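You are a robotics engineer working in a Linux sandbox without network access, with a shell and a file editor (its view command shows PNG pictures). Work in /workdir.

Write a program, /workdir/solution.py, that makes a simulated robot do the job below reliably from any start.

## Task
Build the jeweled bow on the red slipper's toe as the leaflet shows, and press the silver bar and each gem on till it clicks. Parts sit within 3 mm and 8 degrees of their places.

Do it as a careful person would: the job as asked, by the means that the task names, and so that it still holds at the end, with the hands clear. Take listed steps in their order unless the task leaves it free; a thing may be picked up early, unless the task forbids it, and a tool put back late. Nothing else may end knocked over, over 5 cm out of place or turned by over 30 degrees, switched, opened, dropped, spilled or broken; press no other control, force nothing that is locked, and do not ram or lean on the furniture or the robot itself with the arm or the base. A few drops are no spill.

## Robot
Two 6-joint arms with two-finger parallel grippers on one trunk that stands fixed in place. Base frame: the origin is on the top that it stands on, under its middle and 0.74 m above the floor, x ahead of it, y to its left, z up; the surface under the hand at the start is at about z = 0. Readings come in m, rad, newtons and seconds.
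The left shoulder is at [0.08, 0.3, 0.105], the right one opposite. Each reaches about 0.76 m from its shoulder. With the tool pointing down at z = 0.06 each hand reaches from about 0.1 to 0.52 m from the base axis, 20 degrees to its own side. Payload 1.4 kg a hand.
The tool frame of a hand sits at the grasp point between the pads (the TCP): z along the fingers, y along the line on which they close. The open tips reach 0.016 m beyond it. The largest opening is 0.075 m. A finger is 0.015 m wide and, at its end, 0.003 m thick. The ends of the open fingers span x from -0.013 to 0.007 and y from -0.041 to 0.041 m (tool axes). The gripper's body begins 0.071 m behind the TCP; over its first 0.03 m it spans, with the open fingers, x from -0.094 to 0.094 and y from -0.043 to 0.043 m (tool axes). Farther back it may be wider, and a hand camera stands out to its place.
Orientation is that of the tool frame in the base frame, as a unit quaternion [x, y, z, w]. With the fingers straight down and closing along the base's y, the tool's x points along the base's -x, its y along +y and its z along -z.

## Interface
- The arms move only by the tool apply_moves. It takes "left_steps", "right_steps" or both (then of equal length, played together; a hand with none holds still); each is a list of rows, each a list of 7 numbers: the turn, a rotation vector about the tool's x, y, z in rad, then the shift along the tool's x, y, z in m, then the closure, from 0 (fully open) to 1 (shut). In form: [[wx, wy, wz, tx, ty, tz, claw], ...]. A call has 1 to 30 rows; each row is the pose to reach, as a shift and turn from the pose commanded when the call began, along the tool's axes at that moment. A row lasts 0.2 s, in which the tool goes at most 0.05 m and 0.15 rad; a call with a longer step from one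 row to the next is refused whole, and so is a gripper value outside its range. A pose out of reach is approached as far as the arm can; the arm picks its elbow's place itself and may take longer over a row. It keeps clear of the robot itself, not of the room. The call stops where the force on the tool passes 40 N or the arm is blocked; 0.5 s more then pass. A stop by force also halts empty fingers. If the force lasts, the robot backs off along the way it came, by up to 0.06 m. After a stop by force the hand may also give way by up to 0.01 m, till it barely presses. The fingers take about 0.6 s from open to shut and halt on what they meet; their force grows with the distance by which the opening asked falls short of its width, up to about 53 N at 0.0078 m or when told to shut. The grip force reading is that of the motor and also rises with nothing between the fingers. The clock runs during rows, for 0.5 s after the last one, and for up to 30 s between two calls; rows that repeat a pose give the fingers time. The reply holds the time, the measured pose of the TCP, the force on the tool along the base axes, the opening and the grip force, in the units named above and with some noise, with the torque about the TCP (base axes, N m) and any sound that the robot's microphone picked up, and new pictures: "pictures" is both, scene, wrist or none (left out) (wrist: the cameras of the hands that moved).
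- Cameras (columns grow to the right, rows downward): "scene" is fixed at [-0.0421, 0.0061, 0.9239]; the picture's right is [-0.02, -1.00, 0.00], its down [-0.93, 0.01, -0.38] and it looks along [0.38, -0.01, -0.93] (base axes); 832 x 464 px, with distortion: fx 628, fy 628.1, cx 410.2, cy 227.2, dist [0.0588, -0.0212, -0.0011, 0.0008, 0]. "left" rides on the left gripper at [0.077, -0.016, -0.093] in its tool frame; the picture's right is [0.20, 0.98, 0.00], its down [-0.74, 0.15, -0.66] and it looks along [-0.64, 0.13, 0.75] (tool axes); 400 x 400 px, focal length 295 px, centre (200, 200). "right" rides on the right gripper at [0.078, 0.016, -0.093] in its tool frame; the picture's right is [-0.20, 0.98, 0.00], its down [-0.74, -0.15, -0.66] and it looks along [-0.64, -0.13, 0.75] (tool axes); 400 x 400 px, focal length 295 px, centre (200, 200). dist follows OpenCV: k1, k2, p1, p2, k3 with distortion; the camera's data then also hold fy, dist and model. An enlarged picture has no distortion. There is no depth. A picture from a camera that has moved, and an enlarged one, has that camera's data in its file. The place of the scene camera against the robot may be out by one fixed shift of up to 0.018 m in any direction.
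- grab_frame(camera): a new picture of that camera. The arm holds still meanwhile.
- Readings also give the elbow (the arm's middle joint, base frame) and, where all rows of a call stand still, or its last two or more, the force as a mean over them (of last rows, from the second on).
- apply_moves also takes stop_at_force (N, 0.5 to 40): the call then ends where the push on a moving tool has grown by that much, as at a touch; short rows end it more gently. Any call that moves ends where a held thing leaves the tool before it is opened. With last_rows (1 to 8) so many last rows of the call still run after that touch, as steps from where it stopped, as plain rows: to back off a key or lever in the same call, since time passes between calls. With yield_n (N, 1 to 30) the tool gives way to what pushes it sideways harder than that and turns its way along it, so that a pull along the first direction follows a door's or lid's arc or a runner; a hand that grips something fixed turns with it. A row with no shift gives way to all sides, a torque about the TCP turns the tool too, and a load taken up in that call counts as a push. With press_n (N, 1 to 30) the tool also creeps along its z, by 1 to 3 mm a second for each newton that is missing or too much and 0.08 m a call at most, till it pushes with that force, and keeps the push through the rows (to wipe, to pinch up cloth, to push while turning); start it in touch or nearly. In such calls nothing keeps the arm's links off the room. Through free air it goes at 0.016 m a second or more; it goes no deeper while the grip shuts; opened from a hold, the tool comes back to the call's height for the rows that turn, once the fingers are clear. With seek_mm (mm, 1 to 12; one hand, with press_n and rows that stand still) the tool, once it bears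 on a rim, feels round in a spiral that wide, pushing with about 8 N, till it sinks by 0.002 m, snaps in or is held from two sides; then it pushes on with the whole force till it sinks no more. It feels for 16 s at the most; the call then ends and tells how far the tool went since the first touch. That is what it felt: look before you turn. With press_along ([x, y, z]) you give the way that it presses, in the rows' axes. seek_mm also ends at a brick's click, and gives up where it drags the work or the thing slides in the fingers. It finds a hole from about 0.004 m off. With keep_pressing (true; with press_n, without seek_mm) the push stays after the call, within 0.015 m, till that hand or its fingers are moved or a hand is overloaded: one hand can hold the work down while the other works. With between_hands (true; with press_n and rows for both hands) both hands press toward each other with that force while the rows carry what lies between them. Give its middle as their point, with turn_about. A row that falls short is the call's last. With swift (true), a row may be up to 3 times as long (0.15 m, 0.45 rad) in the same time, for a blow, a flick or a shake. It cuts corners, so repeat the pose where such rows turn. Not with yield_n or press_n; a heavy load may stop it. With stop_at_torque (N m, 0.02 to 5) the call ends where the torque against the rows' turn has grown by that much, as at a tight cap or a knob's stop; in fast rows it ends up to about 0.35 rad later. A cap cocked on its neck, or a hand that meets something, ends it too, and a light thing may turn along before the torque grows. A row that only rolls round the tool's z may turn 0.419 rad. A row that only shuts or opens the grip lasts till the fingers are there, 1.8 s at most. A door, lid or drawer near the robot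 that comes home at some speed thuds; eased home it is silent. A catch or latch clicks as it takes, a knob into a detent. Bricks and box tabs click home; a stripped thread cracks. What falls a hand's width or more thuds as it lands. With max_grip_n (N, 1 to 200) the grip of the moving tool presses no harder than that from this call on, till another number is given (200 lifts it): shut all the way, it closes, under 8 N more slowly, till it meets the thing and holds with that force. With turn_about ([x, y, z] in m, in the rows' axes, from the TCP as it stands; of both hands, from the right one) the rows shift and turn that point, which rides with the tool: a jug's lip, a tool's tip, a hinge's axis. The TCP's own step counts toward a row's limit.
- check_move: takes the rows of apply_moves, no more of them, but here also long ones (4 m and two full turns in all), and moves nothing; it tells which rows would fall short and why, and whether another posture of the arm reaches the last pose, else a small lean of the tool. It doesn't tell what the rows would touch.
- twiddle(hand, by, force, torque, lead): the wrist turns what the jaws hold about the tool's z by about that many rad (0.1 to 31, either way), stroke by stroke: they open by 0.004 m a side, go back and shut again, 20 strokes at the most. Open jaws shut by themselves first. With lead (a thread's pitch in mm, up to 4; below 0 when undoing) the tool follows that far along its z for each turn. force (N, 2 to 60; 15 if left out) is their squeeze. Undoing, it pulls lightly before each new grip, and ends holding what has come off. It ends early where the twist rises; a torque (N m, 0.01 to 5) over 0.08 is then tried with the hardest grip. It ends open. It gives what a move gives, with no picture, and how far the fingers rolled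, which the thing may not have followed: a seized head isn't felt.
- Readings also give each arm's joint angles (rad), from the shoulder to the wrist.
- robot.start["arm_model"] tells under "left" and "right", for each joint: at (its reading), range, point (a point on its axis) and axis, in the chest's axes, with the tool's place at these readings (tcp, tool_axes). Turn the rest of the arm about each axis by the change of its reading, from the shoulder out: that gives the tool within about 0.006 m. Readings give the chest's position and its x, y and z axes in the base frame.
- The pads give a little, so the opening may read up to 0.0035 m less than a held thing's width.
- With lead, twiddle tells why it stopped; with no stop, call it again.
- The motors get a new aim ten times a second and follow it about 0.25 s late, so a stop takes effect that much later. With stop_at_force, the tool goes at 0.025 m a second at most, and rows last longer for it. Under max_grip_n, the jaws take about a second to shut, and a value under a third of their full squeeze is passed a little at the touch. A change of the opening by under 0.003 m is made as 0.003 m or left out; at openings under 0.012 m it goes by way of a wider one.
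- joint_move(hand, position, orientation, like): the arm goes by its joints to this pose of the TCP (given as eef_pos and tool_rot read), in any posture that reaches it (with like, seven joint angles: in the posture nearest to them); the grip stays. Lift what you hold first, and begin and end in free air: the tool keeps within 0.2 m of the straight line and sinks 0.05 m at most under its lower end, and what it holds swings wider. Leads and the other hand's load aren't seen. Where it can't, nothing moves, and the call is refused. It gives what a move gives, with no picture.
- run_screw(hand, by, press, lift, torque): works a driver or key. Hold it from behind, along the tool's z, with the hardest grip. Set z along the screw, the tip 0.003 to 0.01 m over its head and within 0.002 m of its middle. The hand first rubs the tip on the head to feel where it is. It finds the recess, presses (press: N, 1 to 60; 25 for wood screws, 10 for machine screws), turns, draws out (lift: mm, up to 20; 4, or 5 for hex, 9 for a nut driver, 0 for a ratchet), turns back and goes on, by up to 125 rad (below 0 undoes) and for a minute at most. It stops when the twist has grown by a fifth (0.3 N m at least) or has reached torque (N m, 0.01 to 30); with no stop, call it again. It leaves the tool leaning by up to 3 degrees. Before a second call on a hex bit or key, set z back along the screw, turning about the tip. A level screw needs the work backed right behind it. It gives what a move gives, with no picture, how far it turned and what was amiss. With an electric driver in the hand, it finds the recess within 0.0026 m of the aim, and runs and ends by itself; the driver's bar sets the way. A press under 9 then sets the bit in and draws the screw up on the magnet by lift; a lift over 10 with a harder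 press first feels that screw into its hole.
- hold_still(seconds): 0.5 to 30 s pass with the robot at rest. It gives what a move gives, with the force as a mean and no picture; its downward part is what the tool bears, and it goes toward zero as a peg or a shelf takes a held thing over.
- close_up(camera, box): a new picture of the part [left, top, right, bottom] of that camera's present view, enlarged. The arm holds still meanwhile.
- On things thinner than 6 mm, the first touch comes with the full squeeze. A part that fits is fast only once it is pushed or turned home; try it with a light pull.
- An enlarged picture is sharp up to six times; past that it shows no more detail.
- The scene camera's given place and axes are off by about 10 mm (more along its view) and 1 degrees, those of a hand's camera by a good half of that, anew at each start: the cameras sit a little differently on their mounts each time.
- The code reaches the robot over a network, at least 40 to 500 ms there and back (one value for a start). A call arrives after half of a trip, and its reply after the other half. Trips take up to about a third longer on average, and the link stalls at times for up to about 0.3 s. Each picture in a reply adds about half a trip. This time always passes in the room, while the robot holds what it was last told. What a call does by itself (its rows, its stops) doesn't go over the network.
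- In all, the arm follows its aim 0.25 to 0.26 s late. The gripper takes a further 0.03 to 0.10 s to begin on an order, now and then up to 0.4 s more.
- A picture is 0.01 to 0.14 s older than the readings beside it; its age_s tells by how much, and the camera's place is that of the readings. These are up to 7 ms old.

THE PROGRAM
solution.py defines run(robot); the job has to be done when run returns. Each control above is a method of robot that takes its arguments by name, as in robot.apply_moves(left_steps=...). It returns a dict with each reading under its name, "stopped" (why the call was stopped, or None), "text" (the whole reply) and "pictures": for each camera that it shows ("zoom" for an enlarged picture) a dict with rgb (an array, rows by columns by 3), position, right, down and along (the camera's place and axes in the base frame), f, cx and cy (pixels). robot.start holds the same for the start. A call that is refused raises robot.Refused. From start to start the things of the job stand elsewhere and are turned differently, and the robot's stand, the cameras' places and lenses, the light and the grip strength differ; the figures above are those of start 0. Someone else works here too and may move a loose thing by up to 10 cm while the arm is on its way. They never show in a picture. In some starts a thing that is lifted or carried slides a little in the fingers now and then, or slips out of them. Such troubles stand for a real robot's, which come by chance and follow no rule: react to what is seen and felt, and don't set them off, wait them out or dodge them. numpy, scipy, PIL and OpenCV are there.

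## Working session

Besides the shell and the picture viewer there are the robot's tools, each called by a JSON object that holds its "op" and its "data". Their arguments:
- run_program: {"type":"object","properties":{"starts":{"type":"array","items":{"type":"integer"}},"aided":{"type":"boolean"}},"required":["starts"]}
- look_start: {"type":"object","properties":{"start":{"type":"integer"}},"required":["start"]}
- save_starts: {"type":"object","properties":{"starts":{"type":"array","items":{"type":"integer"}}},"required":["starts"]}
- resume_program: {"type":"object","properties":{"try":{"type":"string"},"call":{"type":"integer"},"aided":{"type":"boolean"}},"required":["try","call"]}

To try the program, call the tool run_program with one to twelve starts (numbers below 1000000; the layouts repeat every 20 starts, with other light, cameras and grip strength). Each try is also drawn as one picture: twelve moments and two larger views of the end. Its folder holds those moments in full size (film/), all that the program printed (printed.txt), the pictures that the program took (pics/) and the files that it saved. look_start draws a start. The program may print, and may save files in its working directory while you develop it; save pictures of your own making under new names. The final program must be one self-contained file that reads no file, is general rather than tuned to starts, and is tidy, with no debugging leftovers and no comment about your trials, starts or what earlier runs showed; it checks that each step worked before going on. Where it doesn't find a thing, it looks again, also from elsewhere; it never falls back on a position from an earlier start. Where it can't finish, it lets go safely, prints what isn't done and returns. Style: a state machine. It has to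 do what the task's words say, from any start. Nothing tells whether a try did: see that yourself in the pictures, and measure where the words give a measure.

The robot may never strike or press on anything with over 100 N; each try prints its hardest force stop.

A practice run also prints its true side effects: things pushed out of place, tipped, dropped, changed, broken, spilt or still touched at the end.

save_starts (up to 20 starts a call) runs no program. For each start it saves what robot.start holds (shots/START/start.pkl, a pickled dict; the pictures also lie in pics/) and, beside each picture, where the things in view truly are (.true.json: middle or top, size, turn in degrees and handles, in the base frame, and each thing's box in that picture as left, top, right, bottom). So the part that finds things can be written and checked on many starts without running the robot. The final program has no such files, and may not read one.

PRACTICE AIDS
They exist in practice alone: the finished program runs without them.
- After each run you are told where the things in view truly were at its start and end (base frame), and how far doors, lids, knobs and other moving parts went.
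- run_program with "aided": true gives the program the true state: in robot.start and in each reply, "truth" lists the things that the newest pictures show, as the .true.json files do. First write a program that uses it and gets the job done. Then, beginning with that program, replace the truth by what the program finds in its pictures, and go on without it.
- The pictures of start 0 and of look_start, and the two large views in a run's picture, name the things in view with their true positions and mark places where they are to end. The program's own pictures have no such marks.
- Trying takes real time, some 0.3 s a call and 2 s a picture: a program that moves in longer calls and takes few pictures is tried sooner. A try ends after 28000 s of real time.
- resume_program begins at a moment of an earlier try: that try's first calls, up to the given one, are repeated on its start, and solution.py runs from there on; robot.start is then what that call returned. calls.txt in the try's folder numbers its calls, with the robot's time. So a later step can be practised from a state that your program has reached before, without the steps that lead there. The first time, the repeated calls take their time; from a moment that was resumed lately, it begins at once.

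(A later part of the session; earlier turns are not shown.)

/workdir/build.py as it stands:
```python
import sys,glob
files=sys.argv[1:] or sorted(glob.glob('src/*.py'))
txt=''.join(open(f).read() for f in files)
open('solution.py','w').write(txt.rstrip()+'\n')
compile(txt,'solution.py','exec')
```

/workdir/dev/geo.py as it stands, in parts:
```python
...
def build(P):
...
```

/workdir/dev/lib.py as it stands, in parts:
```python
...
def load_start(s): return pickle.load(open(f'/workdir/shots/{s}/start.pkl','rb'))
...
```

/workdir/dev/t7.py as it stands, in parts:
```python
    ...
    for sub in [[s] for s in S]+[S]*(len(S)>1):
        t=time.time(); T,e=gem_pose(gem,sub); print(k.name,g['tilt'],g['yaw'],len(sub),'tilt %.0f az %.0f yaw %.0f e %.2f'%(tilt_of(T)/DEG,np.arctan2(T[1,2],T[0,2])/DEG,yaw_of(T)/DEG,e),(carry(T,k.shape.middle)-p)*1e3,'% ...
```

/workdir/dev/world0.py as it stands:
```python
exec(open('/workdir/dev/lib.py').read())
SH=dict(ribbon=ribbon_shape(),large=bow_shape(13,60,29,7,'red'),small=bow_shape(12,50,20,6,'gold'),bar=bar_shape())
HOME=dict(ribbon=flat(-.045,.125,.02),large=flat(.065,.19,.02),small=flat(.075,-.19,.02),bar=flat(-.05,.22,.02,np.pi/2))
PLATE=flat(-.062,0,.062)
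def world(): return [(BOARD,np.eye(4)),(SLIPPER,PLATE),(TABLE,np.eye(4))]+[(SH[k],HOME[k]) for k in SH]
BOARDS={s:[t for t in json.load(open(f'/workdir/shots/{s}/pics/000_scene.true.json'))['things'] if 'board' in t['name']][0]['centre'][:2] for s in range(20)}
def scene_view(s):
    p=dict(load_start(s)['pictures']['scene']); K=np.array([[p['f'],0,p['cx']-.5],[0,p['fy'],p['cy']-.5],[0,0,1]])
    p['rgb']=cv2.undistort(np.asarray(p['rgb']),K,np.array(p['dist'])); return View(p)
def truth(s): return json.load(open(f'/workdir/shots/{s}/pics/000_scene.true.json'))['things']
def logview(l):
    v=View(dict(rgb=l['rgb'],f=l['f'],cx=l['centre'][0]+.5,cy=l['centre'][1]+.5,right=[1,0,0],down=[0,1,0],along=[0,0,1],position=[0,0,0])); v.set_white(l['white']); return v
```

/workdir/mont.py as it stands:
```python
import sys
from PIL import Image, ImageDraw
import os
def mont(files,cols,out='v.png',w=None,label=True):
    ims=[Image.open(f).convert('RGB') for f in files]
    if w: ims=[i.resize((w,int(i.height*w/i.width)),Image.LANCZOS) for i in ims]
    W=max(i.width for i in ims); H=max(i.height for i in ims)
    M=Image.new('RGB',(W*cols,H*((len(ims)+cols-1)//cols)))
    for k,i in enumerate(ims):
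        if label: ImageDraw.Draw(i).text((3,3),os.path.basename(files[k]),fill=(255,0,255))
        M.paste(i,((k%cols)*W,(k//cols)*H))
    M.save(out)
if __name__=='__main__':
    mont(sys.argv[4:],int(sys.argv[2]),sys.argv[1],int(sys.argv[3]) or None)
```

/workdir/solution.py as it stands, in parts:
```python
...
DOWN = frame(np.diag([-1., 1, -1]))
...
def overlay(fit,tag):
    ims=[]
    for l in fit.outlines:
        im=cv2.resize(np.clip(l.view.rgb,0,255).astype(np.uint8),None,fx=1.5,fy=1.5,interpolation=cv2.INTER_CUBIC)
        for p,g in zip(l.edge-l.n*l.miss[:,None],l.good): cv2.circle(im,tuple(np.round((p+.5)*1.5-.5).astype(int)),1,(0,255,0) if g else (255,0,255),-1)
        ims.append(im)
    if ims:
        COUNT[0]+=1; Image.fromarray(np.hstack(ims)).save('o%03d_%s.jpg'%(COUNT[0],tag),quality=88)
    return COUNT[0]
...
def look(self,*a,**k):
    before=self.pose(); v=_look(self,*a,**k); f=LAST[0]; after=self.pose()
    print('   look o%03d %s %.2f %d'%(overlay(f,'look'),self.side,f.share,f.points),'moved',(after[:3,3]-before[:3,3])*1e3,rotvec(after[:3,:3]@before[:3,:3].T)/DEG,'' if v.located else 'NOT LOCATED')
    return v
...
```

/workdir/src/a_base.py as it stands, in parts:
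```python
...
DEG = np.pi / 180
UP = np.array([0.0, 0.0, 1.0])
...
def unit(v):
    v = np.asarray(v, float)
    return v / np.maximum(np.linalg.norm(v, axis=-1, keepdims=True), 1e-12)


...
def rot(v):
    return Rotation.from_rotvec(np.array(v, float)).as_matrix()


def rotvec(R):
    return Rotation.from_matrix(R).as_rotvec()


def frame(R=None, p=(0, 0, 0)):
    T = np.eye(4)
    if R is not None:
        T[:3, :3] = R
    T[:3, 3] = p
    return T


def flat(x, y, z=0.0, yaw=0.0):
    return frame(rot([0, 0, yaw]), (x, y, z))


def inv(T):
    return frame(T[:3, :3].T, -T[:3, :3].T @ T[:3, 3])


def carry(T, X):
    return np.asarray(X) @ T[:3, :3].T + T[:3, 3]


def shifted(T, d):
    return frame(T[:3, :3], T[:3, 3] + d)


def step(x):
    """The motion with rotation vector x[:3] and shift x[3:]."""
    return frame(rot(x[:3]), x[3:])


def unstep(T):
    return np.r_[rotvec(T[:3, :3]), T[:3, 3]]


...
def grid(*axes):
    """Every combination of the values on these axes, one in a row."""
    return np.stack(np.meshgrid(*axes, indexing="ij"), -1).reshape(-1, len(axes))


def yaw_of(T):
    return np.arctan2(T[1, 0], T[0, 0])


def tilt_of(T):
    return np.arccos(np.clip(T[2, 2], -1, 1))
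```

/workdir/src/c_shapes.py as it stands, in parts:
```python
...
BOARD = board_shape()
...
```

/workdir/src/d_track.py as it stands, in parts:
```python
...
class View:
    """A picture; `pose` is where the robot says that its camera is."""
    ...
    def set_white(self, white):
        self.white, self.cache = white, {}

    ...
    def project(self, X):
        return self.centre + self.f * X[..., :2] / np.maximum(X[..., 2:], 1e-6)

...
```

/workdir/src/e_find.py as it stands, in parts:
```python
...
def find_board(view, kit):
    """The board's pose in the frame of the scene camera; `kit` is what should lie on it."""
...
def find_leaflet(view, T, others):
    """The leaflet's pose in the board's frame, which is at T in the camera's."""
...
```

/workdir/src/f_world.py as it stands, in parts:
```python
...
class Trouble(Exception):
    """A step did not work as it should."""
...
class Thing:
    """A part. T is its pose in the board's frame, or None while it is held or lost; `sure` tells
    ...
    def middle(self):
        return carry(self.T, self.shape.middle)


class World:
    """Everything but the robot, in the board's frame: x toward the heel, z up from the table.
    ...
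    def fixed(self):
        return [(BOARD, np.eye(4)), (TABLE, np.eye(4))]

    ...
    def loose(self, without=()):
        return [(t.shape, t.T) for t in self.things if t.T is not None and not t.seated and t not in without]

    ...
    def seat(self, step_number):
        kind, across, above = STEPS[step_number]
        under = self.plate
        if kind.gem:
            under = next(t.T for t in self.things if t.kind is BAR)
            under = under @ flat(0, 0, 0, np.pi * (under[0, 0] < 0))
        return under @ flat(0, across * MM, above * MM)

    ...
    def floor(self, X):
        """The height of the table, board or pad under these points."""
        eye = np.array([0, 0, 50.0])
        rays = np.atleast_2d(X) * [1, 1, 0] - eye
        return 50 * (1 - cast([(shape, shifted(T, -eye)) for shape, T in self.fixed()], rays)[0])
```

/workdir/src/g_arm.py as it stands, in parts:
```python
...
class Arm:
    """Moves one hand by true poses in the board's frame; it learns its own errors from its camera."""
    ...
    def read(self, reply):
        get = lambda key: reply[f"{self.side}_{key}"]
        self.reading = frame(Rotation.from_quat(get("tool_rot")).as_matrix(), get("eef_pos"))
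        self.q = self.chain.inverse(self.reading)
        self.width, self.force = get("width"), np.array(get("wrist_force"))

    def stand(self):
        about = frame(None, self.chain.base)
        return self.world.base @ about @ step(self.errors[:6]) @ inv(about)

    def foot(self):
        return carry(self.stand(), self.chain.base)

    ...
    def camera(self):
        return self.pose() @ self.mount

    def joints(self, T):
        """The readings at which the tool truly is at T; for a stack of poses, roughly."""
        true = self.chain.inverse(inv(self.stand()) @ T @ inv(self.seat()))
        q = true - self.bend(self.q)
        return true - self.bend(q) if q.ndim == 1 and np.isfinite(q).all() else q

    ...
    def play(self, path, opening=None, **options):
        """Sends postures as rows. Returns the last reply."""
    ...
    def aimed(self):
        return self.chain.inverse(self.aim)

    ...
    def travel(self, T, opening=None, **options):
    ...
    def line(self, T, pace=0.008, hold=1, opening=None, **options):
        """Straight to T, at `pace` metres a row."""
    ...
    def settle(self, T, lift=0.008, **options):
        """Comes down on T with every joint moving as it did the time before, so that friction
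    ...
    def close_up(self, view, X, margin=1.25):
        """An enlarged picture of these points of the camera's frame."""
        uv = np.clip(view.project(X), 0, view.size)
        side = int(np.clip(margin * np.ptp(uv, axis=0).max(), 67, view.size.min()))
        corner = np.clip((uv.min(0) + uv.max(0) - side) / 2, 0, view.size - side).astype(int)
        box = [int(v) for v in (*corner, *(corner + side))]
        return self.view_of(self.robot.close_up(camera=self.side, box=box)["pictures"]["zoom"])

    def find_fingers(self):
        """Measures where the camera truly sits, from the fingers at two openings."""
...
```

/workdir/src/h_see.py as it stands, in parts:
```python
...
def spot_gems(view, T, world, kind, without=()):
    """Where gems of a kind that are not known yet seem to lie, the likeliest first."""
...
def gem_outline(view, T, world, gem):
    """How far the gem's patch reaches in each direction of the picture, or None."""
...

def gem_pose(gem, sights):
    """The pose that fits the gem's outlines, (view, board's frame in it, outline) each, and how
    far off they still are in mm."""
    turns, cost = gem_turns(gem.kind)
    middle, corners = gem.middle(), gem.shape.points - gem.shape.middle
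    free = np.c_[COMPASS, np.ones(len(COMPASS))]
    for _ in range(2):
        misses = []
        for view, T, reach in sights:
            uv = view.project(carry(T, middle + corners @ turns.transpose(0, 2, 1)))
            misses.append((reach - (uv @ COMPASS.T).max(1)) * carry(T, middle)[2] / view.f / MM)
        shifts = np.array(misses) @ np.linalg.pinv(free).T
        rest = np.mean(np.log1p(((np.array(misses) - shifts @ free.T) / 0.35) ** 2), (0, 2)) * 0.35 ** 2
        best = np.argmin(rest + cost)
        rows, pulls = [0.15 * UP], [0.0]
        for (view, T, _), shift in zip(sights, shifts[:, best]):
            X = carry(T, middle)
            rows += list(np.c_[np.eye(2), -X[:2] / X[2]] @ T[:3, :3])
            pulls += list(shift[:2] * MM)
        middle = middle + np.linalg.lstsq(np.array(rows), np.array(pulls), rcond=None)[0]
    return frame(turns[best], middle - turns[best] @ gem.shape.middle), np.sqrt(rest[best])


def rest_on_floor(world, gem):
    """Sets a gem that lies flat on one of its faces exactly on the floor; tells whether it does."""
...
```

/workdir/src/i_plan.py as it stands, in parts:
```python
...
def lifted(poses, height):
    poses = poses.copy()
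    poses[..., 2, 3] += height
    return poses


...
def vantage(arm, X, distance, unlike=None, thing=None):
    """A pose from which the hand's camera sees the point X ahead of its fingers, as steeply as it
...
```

```bash
cd /workdir && cat > src/j_job.py <<'EOF'

# ---------------------------------------------------------------- the job

class Job:
    """The state machine. Each state is a method that returns the next state."""

    def __init__(self, robot):
        self.robot, self.world = robot, World()
        self.arms, self.step, self.setbacks = [], 0, 0
        self.thing = self.plan = self.scene = None

    def run(self):
        state = self.survey
        while state:
            try:
                state = state()
            except (Trouble, self.robot.Refused) as trouble:
                print(f"{trouble}")
                self.setbacks += 1
                state = None

    # ----- looking about

    def scene_view(self, box=None):
        size = self.robot.start["pictures"]["scene"]["rgb"].shape[1::-1]
        return View(self.robot.close_up(camera="scene", box=box or [0, 0, *size])["pictures"]["zoom"])

    def notice(self, view, T):
        """Takes note of the gems in a picture that are not known yet."""
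        things = self.world.things
        for kind in (RED_GEM, GREEN_GEM, BLUE_GEM):
            missing = sum(k is kind for k, _, _ in STEPS) - sum(t.kind is kind for t in things)
            for X in spot_gems(view, T, self.world, kind)[:missing] if missing else []:
                things.append(Thing(kind, frame(None, X - kind.shape.middle)))

    def use(self, arm):
        """Gets the other arm out of the way; an arm that is used for the first time finds its bearings."""
        other = arm.other
        if np.abs(other.q - other.rest).max() > 0.15:
            other.travel(other.pose(other.rest))
        if not arm.ready:
            arm.find_fingers()
            side, seen, last = np.sign(arm.foot()[1]), 0, None
            for X in [(-0.04, 0.09 * side, 0.015), (-0.04, -0.1, 0.015), (-0.04, 0.16 * side, 0.015), (0, -0.2, 0.015)]:
                found = vantage(arm, np.array(X), 0.26, last)
                if found and seen < 2:
                    view = arm.look(arm.travel(found[1], 0.05, pictures="wrist"))
                    seen, last = seen + view.located, unit(X - arm.camera()[:3, 3])
            if not seen:
                raise Trouble(f"the {arm.side} camera does not show the board")
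            arm.ready = True

    def watch(self, thing, distance, unlike=None):
        """Brings the handier camera to a thing and takes a picture."""
        found = [(vantage(arm, thing.middle(), distance, unlike, thing), arm) for arm in self.arms]
        found = [(v[0] + 8 * np.linalg.norm(thing.middle() - arm.foot()), k) for k, (v, arm) in enumerate(found) if v]
        if not found:
            raise Trouble(f"no camera gets near the {thing.kind.name}")
        arm = self.arms[min(found)[1]]
        self.use(arm)
        pose = vantage(arm, thing.middle(), distance, unlike, thing)[1]
        return arm, arm.look(arm.travel(pose, 0.05, pictures="wrist"), [thing])

    # ----- states

    def survey(self):
        world, view = self.world, self.scene_view()
        fit = find_board(view, [(BOARD, np.eye(4))] + world.stack() + world.loose())
        if fit.share < 0.4:
            raise Trouble("the board is not in view")
        board = view.pose @ fit.T
        world.base = inv(flat(*board[:2, 3], 0, yaw_of(board)))
        world.leaflet = find_leaflet(view, fit.T, world.fixed() + world.stack() + world.loose()).T
        left, right = self.arms = [Arm(self.robot, side, world) for side in ("left", "right")]
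        left.other, right.other = right, left
        for arm in self.arms:
            arm.white = view.white
            inward = unit((arm.foot() - arm.pose()[:3, 3]) * [1, 1, 0])
            arm.line(shifted(arm.pose(), 0.08 * inward + 0.03 * UP), pace=0.02)
            arm.rest, arm.ready = arm.aimed(), False
        self.scene, self.white = fit.T, view.white
        uv = np.clip(view.project(carry(fit.T, grid([-0.2, 0.2], [-0.36, 0.36], [0]))), 0, view.size)
        self.box = [int(v) for v in (*uv.min(0), *uv.max(0))]
        view = self.scene_view(self.box)
        view.set_white(self.white)
        self.notice(view, self.scene)
        return self.choose

    def choose(self):
        if self.step == len(STEPS):
            return self.finish
        kind = STEPS[self.step][0]
        left = [t for t in self.world.things if t.kind is kind and not t.seated and t.T is not None]
        if not left:
            raise Trouble(f"no {kind.name} is in view")
        self.thing = left[0]
        return self.think if self.thing.sure else self.locate

    def locate(self):
        thing, world = self.thing, self.world
        arm, view = self.watch(thing, 0.17)
        self.notice(view, inv(arm.camera()))
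        if thing.kind.gem:
            sights = []
            for k in range(2):
                if k:
                    arm, view = self.watch(thing, 0.17, unit(thing.middle() - arm.camera()[:3, 3]))
                T = inv(arm.camera())
                spots = spot_gems(view, T, world, thing.kind, [thing])
                if not spots:
                    raise Trouble(f"the {thing.kind.name} is gone")
                if not k:
                    thing.T = shifted(thing.T, min(spots, key=lambda X: np.linalg.norm(X - thing.middle())) - thing.middle())
                near = arm.close_up(view, carry(T @ thing.T, thing.shape.points), 2.2)
                outline = gem_outline(near, T, world, thing)
                if outline is None:
                    raise Trouble(f"the {thing.kind.name} is partly hidden")
                sights.append((near, T, outline))
                thing.T, miss = gem_pose(thing, sights)
            rest_on_floor(world, thing)
        else:
            fit = see_thing(arm, view, thing, (0.5, 0.5, 3), (3, 3, 0.6))
            if fit.share < 0.5:
                raise Trouble(f"the {thing.kind.name} is gone")
            thing.T = fit.T
        thing.sure = True
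        return self.think

    def think(self):
        self.plan = plan_move(self.world, self.arms, self.thing, self.world.seat(self.step))
        self.use(self.plan.arm)
        return self.pick

    def pick(self):
        thing, arm, grasp = self.thing, self.plan.arm, self.plan.grasp
        arm.travel(lifted(thing.T @ grasp.T, HOVER), grasp.opening)
        view = arm.look(arm.settle(lifted(thing.T @ grasp.T, HOVER - 0.006), pictures="wrist"), [thing])
        fit = see_thing(arm, view, thing, (0.5, 0.5, 3), (1.5, 1.5, 0.4))
        if fit.share < 0.5:
            raise Trouble(f"the {thing.kind.name} is gone")
        thing.T = fit.T
        goal = thing.T @ grasp.T
        arm.settle(lifted(goal, 0.016))
        arm.line(goal, hold=2)
        arm.play([arm.aimed()] * 5, 0.0)
        if abs(arm.width + 0.0017 - grasp.width) > 0.0025:
            raise Trouble(f"the hand did not get the {thing.kind.name}")
        arm.held, arm.grip, thing.T = thing, inv(arm.pose()) @ thing.T, None
        arm.line(lifted(goal, HOVER))
        return self.shift if self.plan.rest is not None else self.fit

    def check_hold(self, arm, view):
        near = arm.close_up(view, carry(inv(arm.mount) @ arm.grip, arm.held.shape.points), 1.5)
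        fit = see_held(arm, [near])
        if fit.share < 0.5:
            raise Trouble(f"the {arm.held.kind.name} is not in the hand as it should be")
        arm.grip = fit.T
        return near

    def shift(self):
        thing, arm, grasp = self.thing, self.plan.arm, self.plan.grasp
        view = arm.look(arm.travel(lifted(self.plan.rest @ inv(arm.grip), HOVER), pictures="wrist"))
        self.check_hold(arm, view)
        goal = self.plan.rest @ inv(arm.grip)
        arm.settle(lifted(goal, 0.008))
        arm.line(lifted(goal, -0.001), hold=2)
        arm.play([arm.aimed()] * 5, grasp.opening)
        thing.T, thing.sure, arm.held = arm.pose() @ arm.grip, False, None
        arm.line(lifted(goal, HOVER))
        return self.choose

    def fit(self):
        thing, arm, world, kind = self.thing, self.plan.arm, self.world, self.thing.kind
        goal = lambda above: lifted(world.seat(self.step) @ self.plan.turn @ inv(arm.grip), above)
        view = arm.look(arm.travel(goal(kind.depth + 0.025), pictures="wrist"))
        self.check_hold(arm, view)
        stack = lambda: carry(inv(arm.camera()) @ world.plate, grid([-0.012, 0.012], [-0.05, 0.05], [0, 0.025]))
        see_stack(arm, [arm.close_up(view, stack(), 1.1)])
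        view = arm.look(arm.settle(goal(kind.depth + 0.004), pictures="wrist"))
        near = self.check_hold(arm, view)
        see_stack(arm, [near] if not kind.gem else [arm.close_up(view, stack(), 1.1)], 0.5, 0.6)
        for _ in range(6):
            arm.settle(goal(kind.depth + 0.003))
            if np.linalg.norm((arm.pose() - goal(0))[:2, 3]) < 0.0006:
                break
        arm.line(goal(max(kind.depth - 0.005, -0.001)), pace=0.004, hold=2, pictures="wrist")
        if not kind.clicks:
            arm.line(goal(-0.001), pace=0.005, hold=2, pictures="wrist")
        else:
            down = arm.aim[:3, :3].T @ -arm.stand()[2, :3]
            for force in (8, 16, 25):
                reply = arm.play([arm.aimed()] * 6, press_n=force, press_along=[float(v) for v in down], pictures="wrist")
                if "click" in reply["text"]:
                    break
        thing.T, thing.seated, arm.held = world.seat(self.step) @ self.plan.turn, True, None
        arm.play([arm.aimed()] * 5, self.plan.grasp.width + 0.006)
        view = arm.look(arm.line(goal(kind.depth + 0.025), pictures="wrist"))
        see_stack(arm, [arm.close_up(view, stack(), 1.1)])
        self.step += 1
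        return self.choose

    def finish(self):
        for arm in self.arms:
            arm.travel(arm.pose(arm.rest))


def run(robot):
    Job(robot).run()
EOF
cat > dev/hook.py <<'EOF'

# ---- dev hooks
import pickle, time, sys, traceback
from PIL import Image
np.set_printoptions(precision=2,suppress=True,linewidth=200)
LOG=[]; COUNT=[0]; OUT=open('trace.txt','w'); JOB=[None]; TRUTH={}
def say(*a):
    print(*a,file=OUT,flush=True)
def pose(x,y,z,yaw=0,lean=0,roll=0):
    return flat(x,y,z,yaw*DEG)@frame(DOWN)@step([roll*DEG,lean*DEG,0,0,0,0])
def vec(T):
    x=unstep(T); return np.r_[x[3:]*1e3,x[:3]/DEG]
def dv(A,B):
    return np.r_[(A[:3,3]-B[:3,3])*1e3,rotvec(A[:3,:3]@B[:3,:3].T)/DEG]
def save():
    pickle.dump(LOG,open('log.pkl','wb'))
def overlay(fit,tag):
    ims=[]
    for l in fit.outlines:
        im=cv2.resize(np.clip(l.view.rgb,0,255).astype(np.uint8),None,fx=1.5,fy=1.5,interpolation=cv2.INTER_CUBIC)
        for p,g in zip(l.edge-l.n*l.miss[:,None],l.good): cv2.circle(im,tuple(np.round((p+.5)*1.5-.5).astype(int)),1,(0,255,0) if g else (255,0,255),-1)
        ims.append(im)
    COUNT[0]+=1
    if ims:
        Image.fromarray(np.hstack(ims)).save('o%03d_%s.jpg'%(COUNT[0],tag),quality=85)
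    return COUNT[0]
_measure=measure
LAST=[None]
def measure(*a,**k):
    f=_measure(*a,**k); LAST[0]=f; return f
_look=Arm.look
def look(self,*a,**k):
    before=self.pose(); v=_look(self,*a,**k); f=LAST[0]; after=self.pose()
    say('   look o%03d %s %.2f %d'%(overlay(f,'look'),self.side,f.share,f.points),'moved',dv(after,before),'' if v.located else 'NOT LOCATED')
    return v
Arm.look=look
_see_thing=see_thing
def see_thing(arm,view,thing,*a,**k):
    f=_see_thing(arm,view,thing,*a,**k); say('   thing o%03d %s %.2f %d'%(overlay(f,'thing'),thing.kind.name,f.share,f.points),'moved',dv(f.T,thing.T),'at',vec(f.T)); return f
_see_held=see_held
def see_held(arm,*a,**k):
    f=_see_held(arm,*a,**k); say('   held o%03d %.2f %d'%(overlay(f,'held'),f.share,f.points),'moved',dv(f.T,arm.grip),'at',f.T[:3,3]*1e3); return f
_see_stack=see_stack
def see_stack(arm,*a,**k):
    r=_see_stack(arm,*a,**k); f=LAST[0]; say('   stack o%03d %.2f %d'%(overlay(f,'stack'),f.share,f.points),r,'plate',vec(arm.world.plate)); return r
_gem_pose=gem_pose
def gem_pose(gem,sights):
    T,miss=_gem_pose(gem,sights); say('   gem_pose',gem.kind.name,len(sights),'mid',carry(T,gem.shape.middle)*1e3,'tilt %.0f'%(tilt_of(T)/DEG),'az %.0f'%(np.arctan2(T[1,2],T[0,2])/DEG),'miss %.2f'%miss); return T,miss
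_plan_move=plan_move
def plan_move(world,arms,thing,seat):
    t=time.process_time(); p=_plan_move(world,arms,thing,seat); T=thing.T@p.grasp.T
    say('   plan %s cost %.1f'%(p.arm.side,p.cost),'tool x',T[:3,0],'z',T[:3,2],'open %.0f'%(p.grasp.opening*1e3),'seat' if p.rest is None else 'rest %s tilt %.0f'%(p.rest[:3,3]*1e3,tilt_of(p.rest)/DEG),'%.1fs'%(time.process_time()-t)); return p
def _wrap_move(name):
    f=getattr(Arm,name)
    def g(self,T,*a,**k):
        r=f(self,T,*a,**k); say('   %s #%d %s to'%(name,NCALL[0],self.side[0]),T[:3,3]*1e3,'off',dv(self.pose(),T),'F',self.force,'w %.1f'%(self.width*1e3),r['stopped'] or ''); return r
    setattr(Arm,name,g)
for _n in ('travel','line','settle'): _wrap_move(_n)
NCALL=[0]
class Spy:
    def __init__(self,robot): self._r=robot; self.start=robot.start; self.Refused=robot.Refused
    def __getattr__(self,name):
        f=getattr(self._r,name)
        def g(**k):
            NCALL[0]+=1
            r=f(**k); e=dict(call=name,args=k,n=NCALL[0],reply={a:b for a,b in r.items() if a!='pictures'})
            J=JOB[0]
            if J and J.arms: e['aim']={a.side:a.aim for a in J.arms}
            LOG.append(e)
            for t in r.get('truth') or []: TRUTH.setdefault(t['name'],[]).append(t)
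            extra=[l for l in r.get('text','').split('\n') if any(w in l.lower() for w in ('click','sound','thud','heard','left the tool','slid'))]
            if extra or 'press_n' in k: say('   #%d'%NCALL[0],{a:b for a,b in k.items() if 'steps' not in a},extra, r.get('stopped'))
            return r
        return g
def _wrap_state(name):
    f=getattr(Job,name)
    def g(self,*a,**k):
        say('%s step %d #%d cpu %.0f'%(name.upper(),self.step,NCALL[0],time.process_time()))
        try: return f(self,*a,**k)
        except Exception as e:
            say('  !!',repr(e))
            if not isinstance(e,Trouble): say(traceback.format_exc())
            raise
    g.__name__=name
    setattr(Job,name,g)
for _n in ('survey','choose','locate','think','pick','shift','fit','press','check','recover','search','finish','review'):
    if hasattr(Job,_n): _wrap_state(_n)
def run(robot):
    J=JOB[0]=Job(Spy(robot))
    try: J.run()
    finally:
        for t in J.world.things: say(t.kind.name,t.seated,None if t.T is None else t.middle()*1e3)
        say('calls',NCALL[0],'cpu',time.process_time()); save()
EOF
cat > dev/t8.py <<'EOF'
# offline planner test
exec(open('/workdir/dev/world0.py').read())
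import time
class R0:
    def __init__(s,st): s.start=st
def make(s):
    st=load_start(s); w=World(); b=BOARDS[s]; w.base=inv(flat(b[0],b[1]))
    tr=truth(s); lf=[t for t in tr if 'leaflet' in t['name']]
    if lf: lf=lf[0]; w.leaflet=flat(lf['centre'][0]-b[0],lf['centre'][1]-b[1],0,(lf['yaw']+90)*DEG)@flat(-.0965,0)
    L,R=Arm(R0(st),'left',w),Arm(R0(st),'right',w); L.other,R.other=R,L
    for a in (L,R):
        inward=unit((a.foot()-a.pose()[:3,3])*[1,1,0]); a.q=a.joints(shifted(a.pose(),.08*inward+.03*UP)); a.rest=a.q
    for t in tr:
        if 'gem' in t['name']:
            kind=RED_GEM if 'square' in t['name'] else GREEN_GEM if max(t['size'])>.0135 else BLUE_GEM
            p=np.array(t['centre'])-[b[0],b[1],0]
            g=Thing(kind,frame(rot(UP*t['yaw']*DEG)@rot([t['tilt']*DEG,0,0]))); g.T=shifted(g.T,p-g.middle()); rest_on_floor(w,g); w.things.append(g)
    return w,L,R
if __name__=='__main__':
  np.set_printoptions(precision=2)
  for s in map(int,sys.argv[1:]):
    w,L,R=make(s); print('layout',s,BOARDS[s])
    for k,(kind,_,_) in enumerate(STEPS):
        left=[t for t in w.things if t.kind is kind and not t.seated]
        if not left: print('  missing',kind.name); continue
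        th=left[0]; out='  %-10s (%4.0f %4.0f t%3.0f)'%(kind.name,*th.middle()[:2]*1e3,tilt_of(th.T)/DEG)
        v=[vantage(a,th.middle(),.17,None,th) for a in (L,R)]; out+=' v'+''.join('-' if x is None else 'LR'[i] for i,x in enumerate(v))
        for n in range(5):
            t=time.time()
            try: p=plan_move(w,[L,R],th,w.seat(k))
            except Trouble as e: out+=' !! %s'%e; break
            T=th.T@p.grasp.T
            out+=' | %s c%.1f lean%.0f %.1fs'%(p.arm.side[0],p.cost,np.arccos(-T[2,2])/DEG,time.time()-t)
            if p.rest is None: break
            th.T=p.rest; tl=tilt_of(th.T)/DEG; out+=' ->(%.0f %.0f t%.0f)'%(*th.middle()[:2]*1e3,tl)
            new=0 if tl<36 else 90 if tl<140 else 180
            if kind.gem and tl>.1:
                ax=unit(np.cross(UP,th.T[:3,2])); m=th.middle(); th.T=frame(rot(ax*(new-tl)*DEG)@th.T[:3,:3]); th.T=shifted(th.T,m-th.middle()); th.T=shifted(th.T,UP*(w.floor(m)[0]-carry(th.T,th.shape.points)[:,2].min()))
        print(out); th.T=w.seat(k)@(p.turn if p.turn is not None else np.eye(4)); th.seated=True
EOF
python3 dev/t8.py 0 9 3 12 4
```

```text
layout 0 [0.36, 0.01]
  ribbon     ( -65  125 t  0) vLR | l c0.7 lean0 0.0s
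  large bow  (  65  190 t  0) vL- | l c0.7 lean10 0.0s
  small bow  (  75 -190 t  0) vLR | r c0.7 lean10 0.0s
  silver bar ( -50  220 t  0) vL- | l c0.7 lean10 0.0s
  red gem    (   1  -71 t  0) v-R | l c0.7 lean10 0.1s
  green gem  (-135 -282 t  0) v-R | r c0.7 lean10 0.2s
  green gem  ( -93 -169 t  0) vLR | r c0.7 lean10 0.7s
  blue gem   ( 117 -262 t  0) v-R | r c0.7 lean10 0.4s
  blue gem   ( 111   65 t  0) vL- | l c0.7 lean10 0.2s
layout 9 [0.36, 0.26]
  ribbon     ( -65  125 t  0) vL- | l c0.0 lean0 0.0s
  large bow  (  65  190 t  0) vL- | l c0.0 lean0 0.0s
  small bow  (  75 -190 t  0) vLR | l c0.5 lean0 0.0s
  silver bar ( -50  220 t  0) vL- | l c0.0 lean0 0.0s
  red gem    ( -19 -103 t  0) vLR | l c0.0 lean0 0.1s
  green gem  ( -68 -272 t  0) vLR | l c0.0 lean0 0.3s
  green gem  ( -75  -87 t  0) vLR | l c8.3 lean30 0.2s
  blue gem   (   9   87 t  0) vL- | l c0.0 lean0 0.2s
  missing blue gem
layout 3 [0.26, 0.31]
  ribbon     ( -65  125 t  0) vL- | l c0.0 lean0 0.0s
  large bow  (  65  190 t  0) vL- | l c0.3 lean0 0.0s
  small bow  (  75 -190 t  0) vLR | l c0.3 lean0 0.0s
  silver bar ( -50  220 t  0) vL- | l c0.3 lean0 0.0s
  red gem    ( -18 -121 t  0) vLR | l c0.0 lean0 0.1s
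  green gem  ( -48 -241 t  0) vLR | l c0.4 lean0 0.3s
  green gem  (-167 -183 t  0) vLR | l c0.6 lean0 0.3s
  blue gem   (  40 -293 t  0) vLR | l c0.2 lean0 0.2s
  blue gem   ( 109   71 t  0) vL- | l c0.5 lean0 0.2s
layout 12 [0.31, 0.31]
  ribbon     ( -65  125 t  0) vL- | l c0.0 lean0 0.0s
  large bow  (  65  190 t  0) vL- | l c0.0 lean0 0.0s
  small bow  (  75 -190 t  0) vLR | l c0.0 lean0 0.0s
  silver bar ( -50  220 t  0) vL- | l c0.0 lean0 0.0s
  red gem    (  52  -99 t  0) vL- | l c0.0 lean0 0.1s
  green gem  ( -91 -176 t  0) vLR | l c0.0 lean0 0.3s
  green gem  (-131 -235 t  0) vLR | l c0.1 lean0 0.2s
  blue gem   ( -95 -266 t 90) vLR | l c21.6 lean15 0.3s ->(-50 -235 t95) | l c1.9 lean40 0.5s ->(-70 -235 t10) | l c0.0 leannan 0.2s
  blue gem   (   2 -127 t  0) vLR | l c0.0 lean0 0.3s
layout 4 [0.36, 0.31]
  ribbon     ( -65  125 t  0) vL- | l c0.0 lean0 0.0s
  large bow  (  65  190 t  0) vL- | l c0.0 lean0 0.0s
  small bow  (  75 -190 t  0) vLR | l c0.0 lean0 0.0s
  silver bar ( -50  220 t  0) vL- | l c0.0 lean0 0.0s
  red gem    ( 136 -164 t180) vLR | l c26.6 lean40 0.2s ->(-30 -155 t105) | l c20.4 lean0 0.4s ->(-30 -155 t95) | l c2.3 lean40 0.3s ->(-30 -155 t15) | l c0.0 leannan 0.1s
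  green gem  (-129 -180 t  0) vLR | l c3.0 lean10 0.2s
  green gem  (   3 -274 t  0) vLR | l c0.0 lean0 0.2s
  blue gem   (  61 -266 t  0) vLR | l c0.0 lean0 0.2s
  blue gem   (  44   80 t  0) vL- | l c0.0 lean0 0.2s/workdir/dev/t8.py:33: RuntimeWarning: invalid value encountered in arccos
  out+=' | %s c%.1f lean%.0f %.1fs'%(p.arm.side[0],p.cost,np.arccos(-T[2,2])/DEG,time.time()-t)
```

```bash
cd /workdir
python3 build.py src/*.py dev/hook.py
```

```text
(no output)
```

{"op": "run_program", "data": {"starts": [9], "aided": true}}

```text
start 9: the program ran to its end; ended at 135 s after 62 calls; force stops 0; side effects: bow small is still touched; picture: runs/010_start9/film.png
truly, at the start (base frame, m): ribbon tail piece middle [0.295, 0.385, 0.023], turned -90.0 degrees; large bow middle [0.425, 0.45, 0.024], turned -90.0 degrees; small bow middle [0.435, 0.07, 0.023], turned -90.0 degrees; setting bar middle [0.31, 0.48, 0.024], turned 0.0 degrees; square gem middle [0.341, 0.157, 0.021], turned -26.0 degrees; round gem middle [0.292, -0.012, 0.018], turned 65.0 degrees; round gem middle [0.285, 0.173, 0.018], turned 119.0 degrees; round gem middle [0.369, 0.347, 0.018], turned 110.0 degrees; flat glitter slipper middle [0.36, 0.26, 0.048], turned -90.0 degrees; bow work board middle [0.36, 0.26, 0.014], turned -90.0 degrees; bow leaflet middle [0.619, 0.347, 0.133], turned -90.0 degrees
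truly, at the end (base frame, m): ribbon tail piece middle [0.218, 0.24, 0.01], turned -116.0 degrees; large bow middle [0.298, 0.26, 0.066], turned -91.0 degrees; small bow middle [0.296, 0.259, 0.112], turned -90.0 degrees; setting bar middle [0.31, 0.48, 0.024], turned 0.0 degrees; round gem middle [0.292, -0.012, 0.018], turned 65.0 degrees; round gem middle [0.285, 0.173, 0.018], turned 119.0 degrees; round gem middle [0.259, 0.111, 0.021], turned -96.0 degrees; round gem middle [0.369, 0.347, 0.018], turned 110.0 degrees; flat glitter slipper middle [0.36, 0.26, 0.048], turned -90.0 degrees; bow work board middle [0.36, 0.26, 0.014], turned -90.0 degrees; bow leaflet middle [0.619, 0.347, 0.133], turned -90.0 degrees
the small bow is not in the hand as it should be
```

```bash
cd /workdir && cat runs/010_start9/trace.txt | cut -c1-220
```

```text
SURVEY step 0 #0 cpu 0
   line #2 l to [-38.6   23.23 139.56] off [ 3.95 -0.3  -1.51  0.   -0.21  0.  ] F [ 3.  -0.2  1.5] w 75.0 
   line #3 r to [ -29.2  -569.31  146.17] off [ 4.1   0.3  -1.59  0.01 -0.54 -0.08] F [ 3.5 -0.2  1. ] w 75.0 
CHOOSE step 0 #4 cpu 2
LOCATE step 0 #4 cpu 2
   travel #7 l to [-51.33  60.21 161.26] off [ 0.28 -0.37 -1.5  -0.76  0.24  0.71] F [ 2.9 -0.5  0.9] w 50.2 
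   look o001 left 0.96 241 moved [-1.82 12.25  1.95 -0.63  1.63 -2.92] 
   travel #8 l to [-131.91 -105.99  133.  ] off [-0.94  1.09  0.07  0.59  0.71 -0.54] F [2.6 0.1 2. ] w 50.2 
   look o002 left 0.79 198 moved [ 1.46 -0.73 -1.86  1.12 -0.49  0.12] 
   travel #10 l to [-83.14 154.29  79.09] off [-4.76 -1.59 -1.63  0.09  0.7  -0.16] F [-2.9 -2.8  0. ] w 50.2 
   look o003 left 1.00 205 moved [ 1.12  0.97  0.13 -0.15  0.01  0.  ] 
   thing o004 ribbon 0.96 240 moved [ 0.17 -0.13 -1.4   0.13 -0.1  -0.12] at [-44.83 124.87  18.6    0.13  -0.1   -0.12]
THINK step 0 #11 cpu 3
   plan left cost 0.0 tool x [-1.  0. -0.] z [ 0.  0. -1.] open 44 seat 0.0s
PICK step 0 #11 cpu 3
   travel #12 l to [-39.86 124.82  65.4 ] off [-4.34 -1.45  0.12 -0.67  0.37  0.83] F [-3.6 -1.6 -1.6] w 44.2 
   settle #13 l to [-39.86 124.82  59.4 ] off [ 1.81 -1.93  4.39  0.33 -0.37 -0.3 ] F [ 1.1 -0.6  2.1] w 44.2 
   look o005 left 0.98 192 moved [-0.07  0.99  0.69  0.   -0.21  0.  ] 
   thing o006 ribbon 0.78 195 moved [ 0.24  0.4  -0.28 -0.43  0.2   0.05] at [-44.59 125.27  18.32  -0.3    0.09  -0.07]
   settle #15 l to [-39.57 125.35  51.11] off [-0.51  0.24  0.5   0.28 -0.02  0.  ] F [ 0.3 -0.6  1.2] w 44.2 
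   line #16 l to [-39.57 125.35  35.11] off [-0.14  0.54  1.72  0.28 -0.03  0.  ] F [ 0.9 -1.1  4.7] w 44.0 
   line #18 l to [-39.57 125.35  65.11] off [-2.75  1.08 -9.46 -0.1   1.42  0.12] F [-3.  -1.9 -2.4] w 32.9 
FIT step 0 #18 cpu 4
   travel #19 l to [-57.3    1.35 127.61] off [ 0.44  1.94 -4.8  -0.23  0.83 -0.13] F [ 1.6  0.8 -3.4] w 32.9 
   look o007 left 0.99 248 moved [ 0.26  0.12 -0.03  0.1  -0.    0.1 ] 
   held o008 0.68 171 moved [-1.87  1.29  1.98  0.59 -1.12 -0.48] at [ 2.85 -0.16 20.57]
   stack o009 0.44 4 False plate [-62.   0.  62.   0.   0.   0.]
   settle #22 l to [-58.76  -0.19 108.51] off [-0.12 -1.71  1.39  0.59  0.36 -0.23] F [ 1.6 -2.4  1.2] w 32.9 
   look o010 left 0.94 235 moved [-0.47  0.05  0.13  0.03  0.11  0.01] 
   held o011 0.72 180 moved [ 0.16  0.36  0.54 -0.2   0.93 -0.34] at [ 3.02  0.2  21.12]
   stack o012 0.00 0 False plate [-62.   0.  62.   0.   0.   0.]
   settle #24 l to [-58.93  -0.51 108.1 ] off [ 0.39  0.09 -1.98  0.07  0.11  0.25] F [ 3.6 -2.   2.1] w 32.8 
   line #25 l to [-58.93  -0.51 100.1 ] off [-0.13  0.51  0.72  0.03  0.1   0.25] F [ 3.5 -1.5  2.6] w 32.8 
   line #26 l to [-58.93  -0.51  82.1 ] off [-0.35  0.57 17.37 -0.66 -1.36  0.13] F [ 3.6 -1.4 15.2] w 32.8 
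   line #28 l to [-58.93  -0.51 130.1 ] off [-0.67  0.69 -2.75 -0.46 -0.19  0.2 ] F [-1.2  1.5 -1.6] w 39.8 
   look o013 left 0.98 245 moved [-0.16  0.06  0.05  0.05  0.01 -0.05] 
   stack o014 0.04 10 False plate [-62.   0.  62.   0.   0.   0.]
CHOOSE step 1 #29 cpu 5
LOCATE step 1 #29 cpu 5
   travel #30 l to [ 72.03 156.27  80.09] off [-3.42 -5.27  0.06 -1.09  0.28  0.  ] F [-6.6 -0.4 -1. ] w 49.8 
   look o015 left 1.00 160 moved [ 0.06 -0.53  0.28  0.    0.01 -0.03] 
   thing o016 large bow 0.93 233 moved [ 0.02  0.58 -0.55 -0.05 -0.35  0.03] at [ 65.02 190.58  19.45  -0.05  -0.35   0.03]
THINK step 1 #31 cpu 6
   plan left cost 0.0 tool x [ 0. -1.  0.] z [ 0.01 -0.   -1.  ] open 36 seat 0.0s
PICK step 1 #31 cpu 6
   travel #33 l to [ 64.92 190.59  66.25] off [-2.94  5.26  1.9   0.72 -0.33 -0.02] F [-5.9 -1.8 -2.5] w 35.8 
   settle #34 l to [ 64.92 190.59  60.25] off [ 1.71 -2.35  1.56  0.4   0.4  -0.24] F [1.4 0.1 1.7] w 35.8 
   look o017 left 0.99 196 moved [-0.81  0.08 -0.37 -0.09  0.01  0.11] 
   thing o018 large bow 0.91 228 moved [ 0.05  0.75 -1.02  0.46  0.12 -0.12] at [ 65.06 191.32  18.43   0.42  -0.22  -0.1 ]
   settle #36 l to [ 65.   191.2   51.23] off [ 0.41 -0.38  0.53 -0.01 -0.19  0.15] F [1.7 1.1 0.9] w 35.8 
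   line #37 l to [ 65.   191.2   35.23] off [-0.23  0.04  1.52  0.08 -0.44  0.24] F [-2.5 -0.9  1.5] w 35.8 
   line #39 l to [ 65.   191.2   65.23] off [-1.15 -0.32 -8.42 -0.54  0.43  0.32] F [-1.7 -1.1 -1.9] w 25.2 
FIT step 1 #39 cpu 7
   travel #40 l to [-62.22  -0.05 127.32] off [ 3.24  2.48 -1.31 -0.16  0.04  0.03] F [2.7 1.2 0.4] w 25.2 
   look o019 left 0.88 69 moved [-0.02  0.43 -0.16  0.03 -0.01 -0.07] 
   held o020 0.68 128 moved [ 0.4   0.16 -1.77 -0.46  1.2  -0.83] at [ 0.38  0.08 16.56]
   stack o021 0.01 1 False plate [-62.   0.  62.   0.   0.   0.]
   settle #43 l to [-62.18   0.01 104.56] off [-0.39 -0.91 -0.88  0.27  0.52 -0.08] F [-0.9 -1.5 -1. ] w 25.2 
   look o022 left 0.74 45 moved [ 0.58 -0.43 -0.03 -0.04 -0.02 -0.04] 
   held o023 0.62 122 moved [-0.01  0.13  0.11 -0.47  0.03  0.  ] at [ 0.37  0.21 16.66]
   stack o024 0.01 1 False plate [-62.   0.  62.   0.   0.   0.]
   settle #45 l to [-62.18  -0.01 103.67] off [ 0.45  0.14  0.69  0.11  0.26 -0.04] F [ 3.2 -0.1  1.5] w 25.2 
   line #46 l to [-62.18  -0.01  95.67] off [ 0.4   0.31  0.47  0.03  0.02 -0.04] F [ 2.2 -1.   1.2] w 25.2 
   line #47 l to [-62.18  -0.01  82.67] off [-0.07  0.39  1.24  0.12 -0.22 -0.04] F [ 0.5 -0.7  1.8] w 25.2 
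   line #49 l to [-62.18  -0.01 125.67] off [ 0.01  0.46 -5.34  0.03 -0.05  0.03] F [-0.1  0.  -2.6] w 32.2 
   look o025 left 0.78 70 moved [-0.34  0.08  0.07  0.06 -0.01  0.01] 
   stack o026 0.24 54 False plate [-62.   0.  62.   0.   0.   0.]
CHOOSE step 2 #50 cpu 8
LOCATE step 2 #50 cpu 8
   travel #51 l to [  79.93 -155.9    79.59] off [-1.35  6.37  1.8   0.52 -0.01  0.3 ] F [-6.3  2.1 -1.1] w 50.2 
   look o027 left 0.96 240 moved [ 0.52  1.33 -0.47  0.07  0.11  0.05] 
   thing o028 small bow 0.51 128 moved [ 0.07 -0.22  0.41 -0.71 -0.56  0.11] at [  75.07 -190.22   20.41   -0.71   -0.56    0.11]
THINK step 2 #52 cpu 10
   plan left cost 0.0 tool x [-0.    1.   -0.01] z [ 0.01 -0.01 -1.  ] open 34 seat 0.0s
PICK step 2 #52 cpu 10
   travel #54 l to [  74.91 -190.02   67.21] off [-0.13  0.67  2.45 -0.86 -0.15  0.68] F [-5.4  4.2 -1.7] w 34.2 
   settle #55 l to [  74.91 -190.02   61.21] off [-2.73 -2.07  1.14  0.18 -0.08 -0.05] F [ 1.4 -1.6  1.4] w 34.2 
   look o029 left 1.00 249 moved [-0.08  0.8   0.83  0.25  0.01 -0.01] 
   thing o030 small bow 0.96 241 moved [ 0.06  0.2  -0.55  0.56 -0.07  0.  ] at [  75.13 -190.03   19.85   -0.15   -0.63    0.11]
   settle #57 l to [  74.94 -189.98   52.65] off [-0.58 -1.09  1.08  0.17  0.15  0.06] F [ 2.6 -2.3  1.1] w 34.2 
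   line #58 l to [  74.94 -189.98   36.65] off [-1.15  1.08 -4.83  0.26  0.25 -0.27] F [ 4.1 -3.5  0.5] w 34.2 
   line #60 l to [  74.94 -189.98   66.65] off [ 0.25  0.49 -4.94  0.14  0.12 -0.11] F [-3.2  0.6 -1.9] w 23.2 
FIT step 2 #60 cpu 10
   travel #61 l to [-63.55   1.18 120.85] off [-0.53 -0.88 -0.8   0.15  0.61  0.12] F [ 2.6 -2.1  1.6] w 23.2 
   look o031 left 0.85 148 moved [ 0.48  0.32 -0.36 -0.08 -0.1   0.01] 
   held o032 0.43 68 moved [ 0.23 -0.59  0.06  0.14 -0.31 -0.89] at [-1.01  1.03 11.89]
  !! Trouble('the small bow is not in the hand as it should be')
ribbon True [-82.    0.   64.5]
large bow True [-62.    0.   70.5]
small bow False None
silver bar False [-50. 220.  24.]
red gem False [ -21.23 -101.83   20.9 ]
green gem False [-76.87 -87.26  17.6 ]
green gem False [ -72.18 -272.78   17.6 ]
blue gem False [ 7.47 87.59 17.6 ]
calls 62 cpu 10.462114588
```

View /workdir/runs/010_start9/film.png

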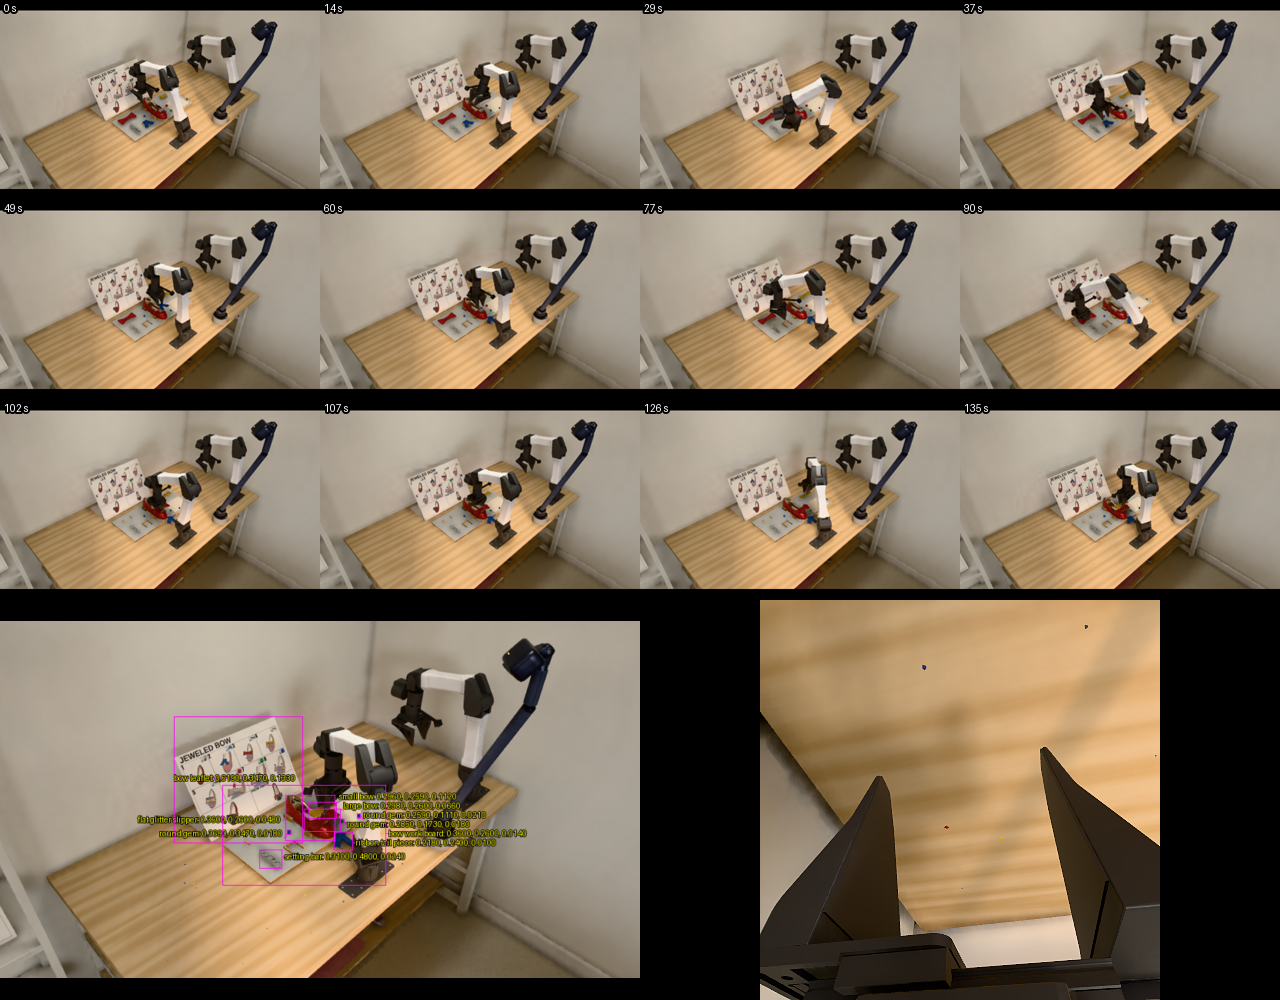

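```bash
cd /workdir/runs/010_start9 && ls pics | grep png | tr '\n' ' ' && python3 ../../mont.py ../../v.png 4 400 o004* o006* o007* o008* o009* o010* o011* o013* o014* o020* o026* o032*
```

```text
000_left.png 000_right.png 000_scene.png 001_zoom.png 005_zoom.png 006_left.png 007_left.png 008_left.png 010_left.png 014_left.png 015_zoom.png 018_left.png 019_zoom.png 025_left.png 027_zoom.png 028_zoom.png 029_left.png 030_zoom.png 033_left.png 034_left.png 037_left.png 038_zoom.png 039_left.png 041_zoom.png 045_left.png 047_zoom.png 053_left.png 054_zoom.png 055_zoom.png 057_left.png 058_zoom.png 060_left.png 062_left.png 064_left.png 066_zoom.png 067_left.png 068_zoom.png 072_left.png 073_zoom.png 079_left.png 081_zoom.png 
```

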